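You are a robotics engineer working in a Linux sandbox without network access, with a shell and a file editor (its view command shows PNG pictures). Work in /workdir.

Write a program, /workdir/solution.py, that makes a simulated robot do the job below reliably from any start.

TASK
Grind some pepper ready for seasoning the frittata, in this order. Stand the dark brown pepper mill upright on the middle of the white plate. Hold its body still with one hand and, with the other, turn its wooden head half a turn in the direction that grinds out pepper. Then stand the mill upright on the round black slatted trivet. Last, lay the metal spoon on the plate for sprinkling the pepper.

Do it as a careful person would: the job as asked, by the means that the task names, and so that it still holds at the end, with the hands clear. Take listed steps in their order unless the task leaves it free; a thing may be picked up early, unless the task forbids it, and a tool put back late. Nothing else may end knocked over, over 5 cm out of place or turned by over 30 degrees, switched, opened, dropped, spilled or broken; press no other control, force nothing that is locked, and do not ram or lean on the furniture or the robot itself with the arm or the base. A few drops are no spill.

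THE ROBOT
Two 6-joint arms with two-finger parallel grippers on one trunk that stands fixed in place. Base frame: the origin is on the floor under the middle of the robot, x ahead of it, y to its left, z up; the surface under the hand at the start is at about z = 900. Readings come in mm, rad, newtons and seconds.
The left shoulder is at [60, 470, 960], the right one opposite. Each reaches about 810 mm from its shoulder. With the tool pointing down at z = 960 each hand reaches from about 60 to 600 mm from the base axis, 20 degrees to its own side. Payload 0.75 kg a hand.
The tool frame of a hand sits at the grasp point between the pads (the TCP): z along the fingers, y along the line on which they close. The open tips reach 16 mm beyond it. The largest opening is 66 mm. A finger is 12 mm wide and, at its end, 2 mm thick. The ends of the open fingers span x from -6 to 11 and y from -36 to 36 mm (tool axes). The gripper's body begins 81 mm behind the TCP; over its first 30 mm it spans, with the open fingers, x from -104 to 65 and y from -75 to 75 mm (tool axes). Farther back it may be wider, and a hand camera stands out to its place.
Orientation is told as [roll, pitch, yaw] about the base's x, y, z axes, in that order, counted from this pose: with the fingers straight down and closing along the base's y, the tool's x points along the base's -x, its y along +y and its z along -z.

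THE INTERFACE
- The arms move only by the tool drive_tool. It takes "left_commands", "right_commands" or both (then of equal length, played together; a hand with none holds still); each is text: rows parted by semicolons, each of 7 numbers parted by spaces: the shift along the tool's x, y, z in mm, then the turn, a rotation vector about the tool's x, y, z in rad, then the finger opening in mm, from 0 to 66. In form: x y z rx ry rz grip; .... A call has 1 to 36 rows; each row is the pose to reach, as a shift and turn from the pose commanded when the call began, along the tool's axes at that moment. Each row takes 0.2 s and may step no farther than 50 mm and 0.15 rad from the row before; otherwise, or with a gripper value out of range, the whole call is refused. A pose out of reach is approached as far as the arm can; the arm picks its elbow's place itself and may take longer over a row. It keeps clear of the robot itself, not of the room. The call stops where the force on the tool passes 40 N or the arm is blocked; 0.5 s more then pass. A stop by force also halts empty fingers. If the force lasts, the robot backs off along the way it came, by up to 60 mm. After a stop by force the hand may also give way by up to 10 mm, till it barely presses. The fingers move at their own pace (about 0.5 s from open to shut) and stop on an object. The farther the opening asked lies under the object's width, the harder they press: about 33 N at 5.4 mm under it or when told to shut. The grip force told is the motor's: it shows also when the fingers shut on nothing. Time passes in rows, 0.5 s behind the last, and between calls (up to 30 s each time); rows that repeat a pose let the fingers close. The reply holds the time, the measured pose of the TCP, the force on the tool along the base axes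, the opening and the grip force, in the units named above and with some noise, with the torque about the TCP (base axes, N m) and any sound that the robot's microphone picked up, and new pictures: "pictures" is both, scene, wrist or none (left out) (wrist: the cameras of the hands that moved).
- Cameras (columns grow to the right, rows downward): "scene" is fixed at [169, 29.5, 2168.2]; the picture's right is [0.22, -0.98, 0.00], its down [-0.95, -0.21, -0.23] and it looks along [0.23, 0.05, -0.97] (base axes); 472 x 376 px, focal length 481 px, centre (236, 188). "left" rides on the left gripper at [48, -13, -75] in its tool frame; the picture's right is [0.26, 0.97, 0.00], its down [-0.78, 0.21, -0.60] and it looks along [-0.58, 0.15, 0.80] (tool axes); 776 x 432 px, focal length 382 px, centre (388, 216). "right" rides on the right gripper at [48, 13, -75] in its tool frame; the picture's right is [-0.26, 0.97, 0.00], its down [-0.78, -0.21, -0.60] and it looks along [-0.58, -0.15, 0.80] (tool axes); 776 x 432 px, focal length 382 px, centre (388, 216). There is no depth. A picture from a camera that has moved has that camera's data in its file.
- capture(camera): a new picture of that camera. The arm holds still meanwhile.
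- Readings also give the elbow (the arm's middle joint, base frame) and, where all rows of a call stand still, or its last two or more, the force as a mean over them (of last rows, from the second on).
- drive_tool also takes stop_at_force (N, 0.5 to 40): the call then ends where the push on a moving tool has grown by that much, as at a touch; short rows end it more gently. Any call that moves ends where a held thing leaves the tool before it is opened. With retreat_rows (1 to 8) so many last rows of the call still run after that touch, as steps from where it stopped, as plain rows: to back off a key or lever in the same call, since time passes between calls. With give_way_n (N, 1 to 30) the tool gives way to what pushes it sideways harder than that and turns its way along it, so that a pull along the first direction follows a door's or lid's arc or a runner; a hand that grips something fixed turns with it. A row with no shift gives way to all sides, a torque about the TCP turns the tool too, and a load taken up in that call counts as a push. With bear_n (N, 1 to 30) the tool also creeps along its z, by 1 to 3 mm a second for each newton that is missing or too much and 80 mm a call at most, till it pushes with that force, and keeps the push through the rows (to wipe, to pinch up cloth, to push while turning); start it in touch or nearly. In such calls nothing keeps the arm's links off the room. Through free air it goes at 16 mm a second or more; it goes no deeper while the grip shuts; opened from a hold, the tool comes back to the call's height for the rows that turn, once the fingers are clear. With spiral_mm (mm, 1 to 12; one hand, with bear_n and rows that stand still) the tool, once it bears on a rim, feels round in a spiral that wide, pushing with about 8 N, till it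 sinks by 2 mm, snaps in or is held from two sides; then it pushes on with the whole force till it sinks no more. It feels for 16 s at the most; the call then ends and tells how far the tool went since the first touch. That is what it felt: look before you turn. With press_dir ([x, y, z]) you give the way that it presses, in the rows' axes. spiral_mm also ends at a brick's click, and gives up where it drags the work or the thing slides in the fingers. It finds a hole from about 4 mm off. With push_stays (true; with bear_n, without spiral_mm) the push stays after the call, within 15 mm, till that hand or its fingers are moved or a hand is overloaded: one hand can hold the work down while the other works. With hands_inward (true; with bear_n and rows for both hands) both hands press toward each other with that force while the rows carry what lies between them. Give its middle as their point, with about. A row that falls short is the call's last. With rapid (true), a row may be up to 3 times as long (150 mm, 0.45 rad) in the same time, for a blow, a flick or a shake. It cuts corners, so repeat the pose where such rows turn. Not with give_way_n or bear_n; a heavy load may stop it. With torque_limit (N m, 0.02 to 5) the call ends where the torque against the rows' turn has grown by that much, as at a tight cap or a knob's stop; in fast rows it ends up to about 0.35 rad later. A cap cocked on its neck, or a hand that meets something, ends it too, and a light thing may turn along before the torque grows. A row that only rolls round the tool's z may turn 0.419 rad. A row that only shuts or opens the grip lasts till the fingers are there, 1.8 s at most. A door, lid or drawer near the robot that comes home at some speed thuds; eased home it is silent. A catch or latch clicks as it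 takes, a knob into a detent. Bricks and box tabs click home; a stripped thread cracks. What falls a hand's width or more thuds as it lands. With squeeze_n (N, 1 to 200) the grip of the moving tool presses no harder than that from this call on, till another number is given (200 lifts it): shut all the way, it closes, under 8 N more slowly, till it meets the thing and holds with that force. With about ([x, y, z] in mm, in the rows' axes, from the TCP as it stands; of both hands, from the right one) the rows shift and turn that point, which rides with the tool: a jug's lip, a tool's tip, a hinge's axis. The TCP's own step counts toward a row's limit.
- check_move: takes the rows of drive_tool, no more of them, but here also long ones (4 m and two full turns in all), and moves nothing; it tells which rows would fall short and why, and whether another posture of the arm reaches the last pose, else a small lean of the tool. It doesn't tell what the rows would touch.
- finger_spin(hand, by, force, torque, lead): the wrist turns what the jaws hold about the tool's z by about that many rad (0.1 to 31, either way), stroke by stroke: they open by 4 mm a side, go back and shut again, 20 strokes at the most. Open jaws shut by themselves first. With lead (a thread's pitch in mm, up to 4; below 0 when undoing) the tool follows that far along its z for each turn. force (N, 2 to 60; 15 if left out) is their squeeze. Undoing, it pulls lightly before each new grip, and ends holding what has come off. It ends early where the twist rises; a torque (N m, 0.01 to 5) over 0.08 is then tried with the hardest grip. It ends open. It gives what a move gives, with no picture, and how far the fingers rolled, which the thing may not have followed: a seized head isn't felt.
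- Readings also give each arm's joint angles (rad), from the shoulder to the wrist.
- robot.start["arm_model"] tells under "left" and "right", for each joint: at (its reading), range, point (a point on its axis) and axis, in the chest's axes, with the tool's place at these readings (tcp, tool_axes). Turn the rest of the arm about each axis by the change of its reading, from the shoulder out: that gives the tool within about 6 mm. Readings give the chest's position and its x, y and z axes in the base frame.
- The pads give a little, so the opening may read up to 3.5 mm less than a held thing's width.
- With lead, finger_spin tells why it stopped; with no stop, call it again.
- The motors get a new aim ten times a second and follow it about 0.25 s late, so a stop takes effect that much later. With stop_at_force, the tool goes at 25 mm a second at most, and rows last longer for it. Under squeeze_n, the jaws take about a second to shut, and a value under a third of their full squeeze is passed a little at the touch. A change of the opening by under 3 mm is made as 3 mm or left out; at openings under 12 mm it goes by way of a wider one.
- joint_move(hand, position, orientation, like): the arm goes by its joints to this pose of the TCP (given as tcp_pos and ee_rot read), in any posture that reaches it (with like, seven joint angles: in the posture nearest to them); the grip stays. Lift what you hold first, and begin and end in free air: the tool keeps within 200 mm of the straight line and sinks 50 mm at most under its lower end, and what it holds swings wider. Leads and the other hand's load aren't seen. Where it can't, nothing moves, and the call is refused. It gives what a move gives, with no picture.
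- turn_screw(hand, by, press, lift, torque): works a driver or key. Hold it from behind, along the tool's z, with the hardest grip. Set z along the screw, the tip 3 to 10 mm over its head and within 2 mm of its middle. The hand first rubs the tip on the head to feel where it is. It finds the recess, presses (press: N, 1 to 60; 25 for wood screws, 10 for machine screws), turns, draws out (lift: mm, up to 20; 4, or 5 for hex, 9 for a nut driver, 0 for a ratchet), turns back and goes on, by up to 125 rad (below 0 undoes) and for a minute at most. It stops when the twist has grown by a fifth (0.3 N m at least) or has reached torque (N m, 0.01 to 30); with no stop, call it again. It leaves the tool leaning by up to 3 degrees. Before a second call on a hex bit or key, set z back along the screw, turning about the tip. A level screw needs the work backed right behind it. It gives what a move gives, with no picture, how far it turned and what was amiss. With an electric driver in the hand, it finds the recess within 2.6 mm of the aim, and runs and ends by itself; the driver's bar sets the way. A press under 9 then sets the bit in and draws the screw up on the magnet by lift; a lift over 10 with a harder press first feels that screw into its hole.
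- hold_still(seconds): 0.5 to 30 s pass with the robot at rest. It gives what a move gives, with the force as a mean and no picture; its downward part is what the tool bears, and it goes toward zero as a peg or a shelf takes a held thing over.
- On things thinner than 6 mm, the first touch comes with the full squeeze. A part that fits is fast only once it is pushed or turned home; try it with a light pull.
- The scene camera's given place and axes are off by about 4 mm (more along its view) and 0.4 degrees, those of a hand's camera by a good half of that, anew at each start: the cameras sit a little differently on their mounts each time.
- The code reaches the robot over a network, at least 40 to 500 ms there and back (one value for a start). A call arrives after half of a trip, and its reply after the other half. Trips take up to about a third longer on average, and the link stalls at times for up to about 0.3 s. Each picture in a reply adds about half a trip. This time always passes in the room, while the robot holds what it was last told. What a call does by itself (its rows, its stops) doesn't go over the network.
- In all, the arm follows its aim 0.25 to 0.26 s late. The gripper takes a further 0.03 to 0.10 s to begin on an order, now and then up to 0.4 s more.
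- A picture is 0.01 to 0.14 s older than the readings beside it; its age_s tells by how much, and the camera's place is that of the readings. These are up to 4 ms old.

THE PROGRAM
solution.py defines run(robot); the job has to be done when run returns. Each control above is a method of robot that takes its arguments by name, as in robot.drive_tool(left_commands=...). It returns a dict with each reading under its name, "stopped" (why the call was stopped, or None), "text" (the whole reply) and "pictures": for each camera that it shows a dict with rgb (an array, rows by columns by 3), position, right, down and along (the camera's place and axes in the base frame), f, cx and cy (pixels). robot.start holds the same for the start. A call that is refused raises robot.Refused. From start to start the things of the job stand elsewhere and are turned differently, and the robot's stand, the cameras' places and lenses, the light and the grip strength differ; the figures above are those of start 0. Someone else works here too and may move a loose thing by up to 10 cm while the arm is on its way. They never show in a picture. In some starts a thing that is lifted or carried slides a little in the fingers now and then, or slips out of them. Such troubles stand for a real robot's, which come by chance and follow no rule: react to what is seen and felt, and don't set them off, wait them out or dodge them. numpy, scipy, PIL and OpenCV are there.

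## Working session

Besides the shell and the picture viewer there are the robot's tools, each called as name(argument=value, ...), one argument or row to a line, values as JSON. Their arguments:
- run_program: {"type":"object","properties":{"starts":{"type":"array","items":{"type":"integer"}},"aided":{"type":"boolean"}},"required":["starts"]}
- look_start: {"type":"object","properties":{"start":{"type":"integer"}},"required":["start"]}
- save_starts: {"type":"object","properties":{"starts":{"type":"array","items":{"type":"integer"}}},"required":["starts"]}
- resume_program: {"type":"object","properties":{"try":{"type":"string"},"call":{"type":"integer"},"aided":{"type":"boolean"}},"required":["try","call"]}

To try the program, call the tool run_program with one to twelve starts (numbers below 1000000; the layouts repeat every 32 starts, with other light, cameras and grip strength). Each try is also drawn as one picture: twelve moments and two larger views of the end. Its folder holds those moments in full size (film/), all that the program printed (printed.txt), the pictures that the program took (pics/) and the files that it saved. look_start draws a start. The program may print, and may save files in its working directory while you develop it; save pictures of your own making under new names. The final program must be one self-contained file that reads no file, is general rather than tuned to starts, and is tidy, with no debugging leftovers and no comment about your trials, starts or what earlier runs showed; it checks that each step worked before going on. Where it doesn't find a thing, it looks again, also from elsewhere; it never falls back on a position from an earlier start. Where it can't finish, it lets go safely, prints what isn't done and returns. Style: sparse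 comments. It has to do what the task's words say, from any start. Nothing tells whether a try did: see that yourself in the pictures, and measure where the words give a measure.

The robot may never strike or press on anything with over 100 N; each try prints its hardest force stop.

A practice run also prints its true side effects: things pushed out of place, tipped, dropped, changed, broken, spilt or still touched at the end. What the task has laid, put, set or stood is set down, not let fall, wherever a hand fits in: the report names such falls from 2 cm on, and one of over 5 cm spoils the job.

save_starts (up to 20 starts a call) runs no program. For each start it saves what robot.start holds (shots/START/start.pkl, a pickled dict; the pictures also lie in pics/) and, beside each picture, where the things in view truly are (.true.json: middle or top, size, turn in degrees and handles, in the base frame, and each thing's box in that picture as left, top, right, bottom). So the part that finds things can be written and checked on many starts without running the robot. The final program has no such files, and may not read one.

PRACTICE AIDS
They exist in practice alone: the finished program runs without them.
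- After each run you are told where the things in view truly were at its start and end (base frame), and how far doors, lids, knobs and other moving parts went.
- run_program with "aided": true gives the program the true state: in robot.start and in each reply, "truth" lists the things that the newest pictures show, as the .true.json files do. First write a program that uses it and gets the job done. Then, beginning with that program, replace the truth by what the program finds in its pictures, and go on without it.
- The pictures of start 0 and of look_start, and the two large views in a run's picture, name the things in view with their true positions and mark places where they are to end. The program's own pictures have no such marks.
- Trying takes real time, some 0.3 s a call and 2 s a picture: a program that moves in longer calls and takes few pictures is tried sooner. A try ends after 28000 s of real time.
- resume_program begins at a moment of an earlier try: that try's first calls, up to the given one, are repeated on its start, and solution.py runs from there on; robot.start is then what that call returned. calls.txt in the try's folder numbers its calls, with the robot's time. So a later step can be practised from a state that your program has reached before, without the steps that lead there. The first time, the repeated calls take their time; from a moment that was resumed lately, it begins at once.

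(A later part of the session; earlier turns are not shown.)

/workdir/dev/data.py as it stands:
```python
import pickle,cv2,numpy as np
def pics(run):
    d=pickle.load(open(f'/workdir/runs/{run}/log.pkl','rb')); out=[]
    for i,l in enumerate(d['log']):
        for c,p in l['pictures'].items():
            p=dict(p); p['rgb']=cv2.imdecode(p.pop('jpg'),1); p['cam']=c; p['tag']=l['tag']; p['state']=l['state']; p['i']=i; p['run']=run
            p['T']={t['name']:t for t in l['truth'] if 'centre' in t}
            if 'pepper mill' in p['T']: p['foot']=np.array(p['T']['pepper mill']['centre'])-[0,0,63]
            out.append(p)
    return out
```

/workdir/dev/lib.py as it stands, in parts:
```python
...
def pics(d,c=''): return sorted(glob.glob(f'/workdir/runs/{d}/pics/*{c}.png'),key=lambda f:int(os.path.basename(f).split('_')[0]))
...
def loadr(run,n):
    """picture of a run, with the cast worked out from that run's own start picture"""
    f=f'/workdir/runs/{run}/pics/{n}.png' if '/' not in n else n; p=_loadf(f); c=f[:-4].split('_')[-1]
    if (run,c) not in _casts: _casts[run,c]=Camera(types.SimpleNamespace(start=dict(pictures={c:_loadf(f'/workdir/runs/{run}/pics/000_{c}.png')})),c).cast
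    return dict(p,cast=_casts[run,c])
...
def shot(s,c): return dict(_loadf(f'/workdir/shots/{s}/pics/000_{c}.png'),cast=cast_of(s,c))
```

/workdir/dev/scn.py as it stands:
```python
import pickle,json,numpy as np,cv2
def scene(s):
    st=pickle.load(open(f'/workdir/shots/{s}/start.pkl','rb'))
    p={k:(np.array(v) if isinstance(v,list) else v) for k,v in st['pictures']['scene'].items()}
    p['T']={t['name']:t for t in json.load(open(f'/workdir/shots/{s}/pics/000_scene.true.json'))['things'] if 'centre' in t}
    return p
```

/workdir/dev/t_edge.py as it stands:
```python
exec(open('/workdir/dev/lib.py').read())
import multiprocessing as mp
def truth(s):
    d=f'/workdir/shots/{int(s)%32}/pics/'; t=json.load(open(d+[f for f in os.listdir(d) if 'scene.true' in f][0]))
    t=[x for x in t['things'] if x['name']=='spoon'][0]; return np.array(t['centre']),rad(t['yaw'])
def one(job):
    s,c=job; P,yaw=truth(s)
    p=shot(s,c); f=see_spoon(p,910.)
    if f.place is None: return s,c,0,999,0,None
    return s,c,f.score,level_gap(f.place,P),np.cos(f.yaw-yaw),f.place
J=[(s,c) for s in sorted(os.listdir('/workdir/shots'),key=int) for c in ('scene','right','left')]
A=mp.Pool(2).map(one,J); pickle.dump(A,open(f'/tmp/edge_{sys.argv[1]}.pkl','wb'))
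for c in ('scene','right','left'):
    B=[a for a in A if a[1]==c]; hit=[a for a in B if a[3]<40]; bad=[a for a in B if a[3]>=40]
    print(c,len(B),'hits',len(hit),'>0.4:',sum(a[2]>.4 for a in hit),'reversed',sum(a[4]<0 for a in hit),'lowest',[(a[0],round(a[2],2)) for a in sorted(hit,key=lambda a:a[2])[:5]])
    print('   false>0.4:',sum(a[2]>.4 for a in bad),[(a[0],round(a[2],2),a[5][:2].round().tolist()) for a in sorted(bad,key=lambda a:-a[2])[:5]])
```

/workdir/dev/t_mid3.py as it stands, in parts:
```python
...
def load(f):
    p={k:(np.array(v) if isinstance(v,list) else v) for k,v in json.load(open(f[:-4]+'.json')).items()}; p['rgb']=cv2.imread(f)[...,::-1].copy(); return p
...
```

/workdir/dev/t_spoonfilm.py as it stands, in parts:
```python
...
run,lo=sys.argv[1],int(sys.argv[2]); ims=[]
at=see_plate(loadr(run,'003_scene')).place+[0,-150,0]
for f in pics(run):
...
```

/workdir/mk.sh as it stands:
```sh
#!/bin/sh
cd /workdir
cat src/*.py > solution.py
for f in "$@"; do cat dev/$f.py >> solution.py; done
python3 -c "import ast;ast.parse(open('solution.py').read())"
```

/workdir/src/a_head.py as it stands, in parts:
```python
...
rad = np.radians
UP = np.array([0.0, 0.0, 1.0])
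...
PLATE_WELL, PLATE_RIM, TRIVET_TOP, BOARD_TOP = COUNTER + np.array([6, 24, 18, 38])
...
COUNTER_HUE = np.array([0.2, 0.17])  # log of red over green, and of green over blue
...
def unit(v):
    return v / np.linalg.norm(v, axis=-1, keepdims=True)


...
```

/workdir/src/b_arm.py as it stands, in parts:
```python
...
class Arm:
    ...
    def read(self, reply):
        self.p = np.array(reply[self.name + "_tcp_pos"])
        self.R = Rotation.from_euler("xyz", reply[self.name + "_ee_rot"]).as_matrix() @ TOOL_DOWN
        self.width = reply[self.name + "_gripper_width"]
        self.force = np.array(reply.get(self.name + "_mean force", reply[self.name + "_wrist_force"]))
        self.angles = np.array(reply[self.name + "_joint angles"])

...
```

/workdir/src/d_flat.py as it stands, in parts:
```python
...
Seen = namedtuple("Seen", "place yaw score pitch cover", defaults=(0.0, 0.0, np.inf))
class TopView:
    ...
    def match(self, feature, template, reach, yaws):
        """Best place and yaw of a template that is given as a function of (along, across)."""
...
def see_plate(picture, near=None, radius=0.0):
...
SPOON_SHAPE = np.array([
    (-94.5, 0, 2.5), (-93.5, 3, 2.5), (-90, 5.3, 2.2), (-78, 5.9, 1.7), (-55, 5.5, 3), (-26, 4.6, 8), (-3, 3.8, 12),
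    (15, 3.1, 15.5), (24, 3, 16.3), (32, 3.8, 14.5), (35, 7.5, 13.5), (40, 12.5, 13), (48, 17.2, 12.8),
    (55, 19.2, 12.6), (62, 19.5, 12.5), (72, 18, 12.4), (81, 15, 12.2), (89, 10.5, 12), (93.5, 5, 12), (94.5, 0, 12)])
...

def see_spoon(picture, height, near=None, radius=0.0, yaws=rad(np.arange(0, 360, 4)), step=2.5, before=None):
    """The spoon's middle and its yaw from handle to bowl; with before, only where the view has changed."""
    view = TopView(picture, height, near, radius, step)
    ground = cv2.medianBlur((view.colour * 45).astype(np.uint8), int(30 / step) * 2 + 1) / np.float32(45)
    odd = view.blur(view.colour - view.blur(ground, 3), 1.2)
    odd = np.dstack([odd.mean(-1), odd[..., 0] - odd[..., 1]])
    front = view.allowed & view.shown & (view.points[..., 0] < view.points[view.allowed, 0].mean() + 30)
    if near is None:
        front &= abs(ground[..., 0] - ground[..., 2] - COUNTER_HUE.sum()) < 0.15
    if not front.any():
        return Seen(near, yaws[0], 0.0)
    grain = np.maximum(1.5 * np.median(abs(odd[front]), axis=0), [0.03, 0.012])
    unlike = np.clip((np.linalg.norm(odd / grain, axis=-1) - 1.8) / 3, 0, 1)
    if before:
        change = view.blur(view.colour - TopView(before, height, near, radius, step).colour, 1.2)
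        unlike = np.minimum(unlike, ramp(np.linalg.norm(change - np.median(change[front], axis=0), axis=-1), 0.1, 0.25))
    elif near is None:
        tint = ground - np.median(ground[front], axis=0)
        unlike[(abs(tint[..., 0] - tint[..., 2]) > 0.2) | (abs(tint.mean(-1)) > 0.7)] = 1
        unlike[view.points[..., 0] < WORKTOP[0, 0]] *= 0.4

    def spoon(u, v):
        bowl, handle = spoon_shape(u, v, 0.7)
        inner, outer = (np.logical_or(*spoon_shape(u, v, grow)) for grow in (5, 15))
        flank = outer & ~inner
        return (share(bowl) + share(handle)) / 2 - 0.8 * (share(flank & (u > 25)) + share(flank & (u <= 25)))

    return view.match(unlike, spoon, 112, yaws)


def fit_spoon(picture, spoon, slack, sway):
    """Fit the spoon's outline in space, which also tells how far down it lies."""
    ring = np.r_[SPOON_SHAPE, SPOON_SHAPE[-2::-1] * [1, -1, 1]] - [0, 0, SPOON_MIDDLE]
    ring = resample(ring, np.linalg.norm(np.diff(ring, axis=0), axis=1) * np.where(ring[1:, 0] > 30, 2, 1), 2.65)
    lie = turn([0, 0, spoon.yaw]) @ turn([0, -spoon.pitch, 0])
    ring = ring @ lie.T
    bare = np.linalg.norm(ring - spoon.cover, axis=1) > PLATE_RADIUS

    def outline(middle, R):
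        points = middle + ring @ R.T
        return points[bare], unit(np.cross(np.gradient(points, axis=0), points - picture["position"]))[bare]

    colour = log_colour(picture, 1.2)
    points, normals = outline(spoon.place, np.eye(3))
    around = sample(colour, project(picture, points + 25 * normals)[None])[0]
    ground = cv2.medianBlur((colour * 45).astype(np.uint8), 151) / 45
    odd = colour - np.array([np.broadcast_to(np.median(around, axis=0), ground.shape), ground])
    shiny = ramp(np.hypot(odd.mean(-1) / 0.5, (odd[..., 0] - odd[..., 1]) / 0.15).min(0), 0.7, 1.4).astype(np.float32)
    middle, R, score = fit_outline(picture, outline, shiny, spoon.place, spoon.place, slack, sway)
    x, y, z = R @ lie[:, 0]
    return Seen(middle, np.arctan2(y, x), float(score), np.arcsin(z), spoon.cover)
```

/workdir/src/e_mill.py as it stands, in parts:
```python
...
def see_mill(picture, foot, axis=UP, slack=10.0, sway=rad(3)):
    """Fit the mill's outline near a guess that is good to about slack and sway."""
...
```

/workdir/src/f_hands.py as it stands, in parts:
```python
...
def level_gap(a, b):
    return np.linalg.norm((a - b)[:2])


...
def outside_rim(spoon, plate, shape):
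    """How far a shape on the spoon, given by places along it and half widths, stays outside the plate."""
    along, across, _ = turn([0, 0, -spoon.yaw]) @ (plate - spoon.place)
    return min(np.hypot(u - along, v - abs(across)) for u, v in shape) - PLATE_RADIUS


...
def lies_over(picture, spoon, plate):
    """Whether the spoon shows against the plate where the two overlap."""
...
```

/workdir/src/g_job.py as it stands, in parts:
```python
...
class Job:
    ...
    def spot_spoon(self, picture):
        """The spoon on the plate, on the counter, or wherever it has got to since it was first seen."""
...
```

```bash
cd /workdir && cat > dev/t_grain.py <<'E'
exec(open('/workdir/dev/t_edge.py').read().split('def one')[0])
import inspect
src=open('/workdir/src/d_flat.py').read(); src=src[src.index('def see_spoon'):src.index('def fit_spoon')]
V={}
for k,(g,b) in dict(g15=(1.5,.4),g13=(1.3,.4),g115=(1.15,.4),g13b25=(1.3,.25)).items():
    exec(src.replace('1.5 * np.median',f'{g} * np.median').replace('*= 0.4',f'*= {b}').replace('def see_spoon','def v').replace('    return view.match(unlike, spoon, 112, yaws)','''    a=view.match(unlike, spoon, 112, yaws)
    view.allowed=view.allowed&(np.linalg.norm((view.points-a.place)[...,:2],axis=-1)>90)
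    return a,view.match(unlike, spoon, 112, yaws[::2])''')); V[k]=v
def one(job):
    s,p=job; p=shot(s,'scene') if p is None else loadr(p,'003_scene'); P,yaw=truth(s); out={}
    for k,v in V.items():
        a,b=v(p,910.); out[k]=(s,a.score if level_gap(a.place,P)<40 else -1,b.score,np.cos(a.yaw-yaw))
    return out
old=pickle.load(open('/tmp/edge_old.pkl','rb')); S=[a[0] for a in sorted((a for a in old if a[1]=='scene'),key=lambda a:a[2])]
J=[(s,None) for s in S[:25]+S[25::5]]+[('1052','047_start1052'),('1020','044_start1020'),('1054','047_start1054')]
A=mp.Pool(2).map(one,J)
for k in V:
    B=[a[k] for a in A]; print(k,'median',np.median([b[1] for b in B]).round(2),'low',[(b[0],round(b[1],2)) for b in sorted(B,key=lambda b:b[1])[:6]],'2nd',np.sort([round(b[2]*100) for b in B])[-5:],'rev',[b[0] for b in B if b[3]<0])
E
time python3 dev/t_grain.py
```

```text
g15 median 0.61 low [('1052', 0.35), ('60', 0.41), ('412', 0.45), ('304', 0.45), ('430', 0.47), ('432', 0.52)] 2nd [37 38 39 41 42] rev ['1052']
g13 median 0.61 low [('1052', 0.38), ('60', 0.46), ('412', 0.49), ('304', 0.5), ('309', 0.52), ('444', 0.52)] 2nd [37 37 40 41 41] rev ['1052']
g115 median 0.62 low [('1052', 0.4), ('435', 0.49), ('309', 0.5), ('412', 0.5), ('99', 0.5), ('60', 0.51)] 2nd [37 38 38 39 39] rev ['1052']
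g13b25 median 0.61 low [('1052', 0.41), ('60', 0.46), ('304', 0.5), ('309', 0.52), ('412', 0.53), ('430', 0.54)] 2nd [37 37 40 41 41] rev []
real	2m4.695s
user	3m56.423s
sys	0m1.820s
```

```bash
cd /workdir && python3 - <<'E'
def sub(f,a,b):
    s=open(f).read(); assert s.count(a)==1,(f,a); open(f,'w').write(s.replace(a,b))
sub('src/d_flat.py','1.5 * np.median(abs(odd','1.25 * np.median(abs(odd')
sub('src/d_flat.py','WORKTOP[0, 0]] *= 0.4','WORKTOP[0, 0]] *= 0.25')
sub('src/d_flat.py','''    if near is None:
        front &= abs(ground[..., 0] - ground[..., 2] - COUNTER_HUE.sum()) < 0.15
''','''    if near is None:
        front &= abs(ground[..., 0] - ground[..., 2] - COUNTER_HUE.sum()) < 0.15
        view.allowed &= unit(picture["position"] - view.points)[..., 2] > 0.68  # slanting views smear into streaks
''')
E
python3 dev/t_edge.py new2; python3 /tmp/f.py 2>&1 | head -18; sed -n 1,40p dev/t_scene.py | head -5; ls dev
```

```text
scene 152 hits 152 >0.4: 152 reversed 0 lowest [('60', 0.48), ('304', 0.51), ('309', 0.51), ('412', 0.53), ('435', 0.53)]
   false>0.4: 0 []
right 152 hits 51 >0.4: 40 reversed 1 lowest [('1', 0.21), ('449', 0.22), ('431', 0.23), ('27', 0.27), ('218', 0.27)]
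   false>0.4: 1 [('459', 0.4, [344.0, -306.0]), ('13', 0.39, [320.0, -293.0]), ('301', 0.39, [318.0, -299.0]), ('43', 0.38, [477.0, -237.0]), ('409', 0.38, [385.0, -252.0])]
left 152 hits 0 >0.4: 0 reversed 0 lowest []
   false>0.4: 3 [('26', 0.44, [454.0, 175.0]), ('43', 0.4, [345.0, 241.0]), ('427', 0.4, [344.0, 239.0]), ('55', 0.4, [244.0, 682.0]), ('47', 0.4, [421.0, 256.0])]
scene [ 314.2 -236.9  910. ] yaw 216 pitch 0 s0.44
152_right [ 310.9 -242.7  909.1] yaw 218 pitch -0 s0.89 | reversed [ 310.9 -242.7  909.1] yaw 218 pitch -0 s0.89
    rough [ 309.6 -244.3  910. ] yaw 218 pitch 0 s0.69
    rough [ 307.6 -247.   910. ] yaw 44 pitch 0 s0.37
164_right [ 310.8 -243.   909.2] yaw 218 pitch -0 s0.90 | reversed [ 310.8 -243.   909.2] yaw 218 pitch -0 s0.90
    rough [ 309.8 -244.4  910. ] yaw 218 pitch 0 s0.69
    rough [ 308.2 -247.4  910. ] yaw 44 pitch 0 s0.38
177_left [321.2 -21.8 920. ] yaw 292 pitch 0 s0.36
180_left [451.8 152.3 910. ] yaw 160 pitch 0 s0.36
182_right [ 314.4 -247.2  910. ] yaw 216 pitch 0 s0.61
184_right none
224_left [321.2 -12.9 920. ] yaw 292 pitch 0 s0.34
228_right [ 314.5 -247.5  910. ] yaw 216 pitch 0 s0.62
231_right none
274_right [ 314.5 -247.5  910. ] yaw 216 pitch 0 s0.62
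276_right none
186_right none
Traceback (most recent call last):
exec(open('/workdir/dev/lib.py').read())
import multiprocessing as mp
def one(s):
    p=scene(s); T=p['T']
    job=Job.__new__(Job); job.places,job.empty,job.before={},[],None; job.views=lambda first:[[first]]
base1.py
calib.py
clean_026.txt
clean_041.txt
clean_044.txt
clean_046.txt
data.py
ed.py
explore1.py
explore2.py
explore3.py
explore4.py
hang.py
hook.py
kin.py
lib.py
m.py
mont.py
obs.pkl
prof.py
rect.py
scn.py
spy.py
summ.py
sysid.py
t_carry.py
t_chg.py
t_col.py
t_col2.py
t_col3.py
t_edge.py
t_grain.py
t_inhand.py
t_inhand2.py
t_inhand3.py
t_mid.py
t_mid2.py
t_mid3.py
t_mill.py
t_moved.py
t_rim.py
t_scene.py
t_setb.py
t_spoon.py
t_spoon2.py
t_spoonfilm.py
t_spot.py
t_spot2.py
table.py
tr.sh
wrist.py
x_carry.py
x_pinch.py
x_slip.py
x_slip2.py
x_spoon.py
x_spoon2.py
x_topple.py
x_tuck.py
```

```bash
cd /workdir && cat > dev/t_regress.py <<'E'
exec(open('/workdir/dev/lib.py').read())
import multiprocessing as mp
OLD={}; exec(open('/workdir/dev/clean_046.txt').read(),OLD); NEW=globals()
n=lambda f:int(os.path.basename(f).split('_')[0])
S=lambda s:f'{s.place[:2].round()} y{np.degrees(s.yaw)%360:.0f} s{s.score:.2f}' if s.place is not None else 'none'
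def differs(a,b): return (a.place is None)!=(b.place is None) or a.place is not None and (level_gap(a.place,b.place)>8 or np.cos(a.yaw-b.yaw)<.97 or abs(a.score-b.score)>.08 or (a.score>.4)!=(b.score>.4))
def one(d):
    run=os.path.basename(d); F=pics(run); out=[]; stats=[]
    sc=[i for i,f in enumerate(F) if 'scene' in f and i+1<len(F) and 'right' in F[i+1] and n(f)>100]
    sc=[i for i in sc if loadr(run,F[i+1])['along'][2]<-.55 and loadr(run,F[i+1])['position'][2]<1130 and loadr(run,F[i+1])['position'][1]<-50 and see_mill(loadr(run,F[i]),np.r_[see_plate(loadr(run,F[i])).place[:2],PLATE_WELL],UP,np.array([12,12,3]),rad(.5)).score<.3]
    jobs=[]
    for G in (OLD,NEW):
        j=G['Job'].__new__(G['Job']); j.places,j.empty,j.before={},[],None; jobs.append(j)
    for i in sc+[len(F)-2]:
        p=loadr(run,F[i]); plate=see_plate(p).place; r=[]; q=[]
        for G,j in zip((OLD,NEW),jobs):
            j.places['plate']=plate; s=j.spot_spoon(p); r.append(s)
            if not j.before: j.before,j.places['free']=p,s.place
            if i in sc and s.place is not None:
                h=loadr(run,F[i+1]); tuck=outside_rim(s,plate,SPOON_SHAPE[:,:2])<10 and not lies_over(p,s,plate)
                try: q.append(G['sight_spoon'](types.SimpleNamespace(look=lambda:h),s._replace(cover=plate-s.place) if tuck else s,10))
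                except G['Failed']: q.append(Seen(None,0))
        stats.append((i in sc,r[0].score,r[1].score))
        if differs(*r): out.append(f'{run} {n(F[i])} scene {S(r[0])} -> {S(r[1])}')
        if len(q)==2 and differs(*q): out.append(f'{run} {n(F[i+1])} hand {S(q[0])} -> {S(q[1])}')
    return out,stats
R=mp.Pool(2).map(one,[d for r in sys.argv[1:] for d in sorted(glob.glob(f'/workdir/runs/{r}_*'))],1)
for o,_ in R:
    for l in o: print(l)
T=np.array([s for _,st in R for s in st])
for k in (1,0): print('counter' if k else 'plate',(T[:,0]==k).sum(),(100*np.percentile(T[T[:,0]==k,1:],[0,5,50],axis=0).T).round().tolist())
E
time python3 dev/t_regress.py 041 044 045 046 047
```

```text
041_start1004 161 hand [ 370. -278.] y318 s0.69 -> [ 358. -268.] y317 s0.66
047_start1052 147 scene [ 315. -238.] y44 s0.42 -> [ 314. -237.] y216 s0.44
047_start1052 152 hand none -> [ 311. -243.] y218 s0.89
047_start1052 160 scene [ 315. -238.] y44 s0.40 -> [ 314. -237.] y216 s0.43
047_start1052 164 hand none -> [ 311. -243.] y218 s0.90
counter 79 [[40.0, 56.0, 74.0], [43.0, 56.0, 73.0]]
plate 60 [[40.0, 76.0, 85.0], [40.0, 77.0, 85.0]]
real	3m54.522s
user	7m35.461s
sys	0m3.086s
```

```bash
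cd /workdir && ./mk.sh && python3 -m py_compile solution.py && awk 'length>120' solution.py | wc -l && cp solution.py dev/clean_048.txt && diff dev/clean_046.txt solution.py
```

```text
0
491a492,494
>     if near is None:
>         front &= abs(ground[..., 0] - ground[..., 2] - COUNTER_HUE.sum()) < 0.15
>         view.allowed &= unit(picture["position"] - view.points)[..., 2] > 0.68  # slanting views smear into streaks
494c497
<     grain = np.maximum(1.5 * np.median(abs(odd[front]), axis=0), [0.03, 0.012])
---
>     grain = np.maximum(1.25 * np.median(abs(odd[front]), axis=0), [0.03, 0.012])
502c505
<         unlike[view.points[..., 0] < WORKTOP[0, 0]] *= 0.4
---
>         unlike[view.points[..., 0] < WORKTOP[0, 0]] *= 0.25
856c859,861
<         rough = see_spoon(picture, guess.place[2], guess.place, 45, guess.yaw + rad(np.arange(-12, 13, 2)), 1.5)
---
>         # From afar, the spoon's two ends can be taken for each other.
>         rough, reverse = (see_spoon(picture, guess.place[2], guess.place, 45, yaw + rad(np.arange(-12, 13, 2)), 1.5)
>                           for yaw in (guess.yaw, guess.yaw + np.pi))
858a864
>         starts.append((reverse._replace(cover=guess.cover), slack, rad([3, 3, 4])))
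860c866,868
<         best = max(best, fit_spoon(picture, *start), key=lambda fit: fit.score)
---
>         fit = fit_spoon(picture, *start)
>         if fit.score > best.score and fit.place[0] > WORKTOP[0, 0]:
>             best = fit
1067,1068c1075,1076
<             flip = np.pi * (np.cos(spoon.yaw - arm.bearing(spoon.place)) < 0)
<             arm.move(spoon.place - 95 * heading(spoon.yaw + flip) + 120 * UP, aim(spoon.yaw + flip, rad(10)))
---
>             ahead = spoon.yaw + np.pi * (np.cos(spoon.yaw - arm.bearing(spoon.place)) < 0)
>             arm.move(spoon.place - 95 * heading(ahead) + 120 * UP, aim(ahead, rad(10)))
1072c1080,1081
<             (self.free_spoon if tucked else self.carry_spoon)(arm, spoon, seen, flip, plate)
---
>             flip = np.pi * (np.cos(seen.yaw - ahead) < 0)
>             (self.free_spoon if tucked else self.carry_spoon)(arm, spoon._replace(yaw=ahead + flip), seen, flip, plate)
1122c1131
<     def attempt(self, step, tries=5):
---
>     def attempt(self, step, tries=7):
```

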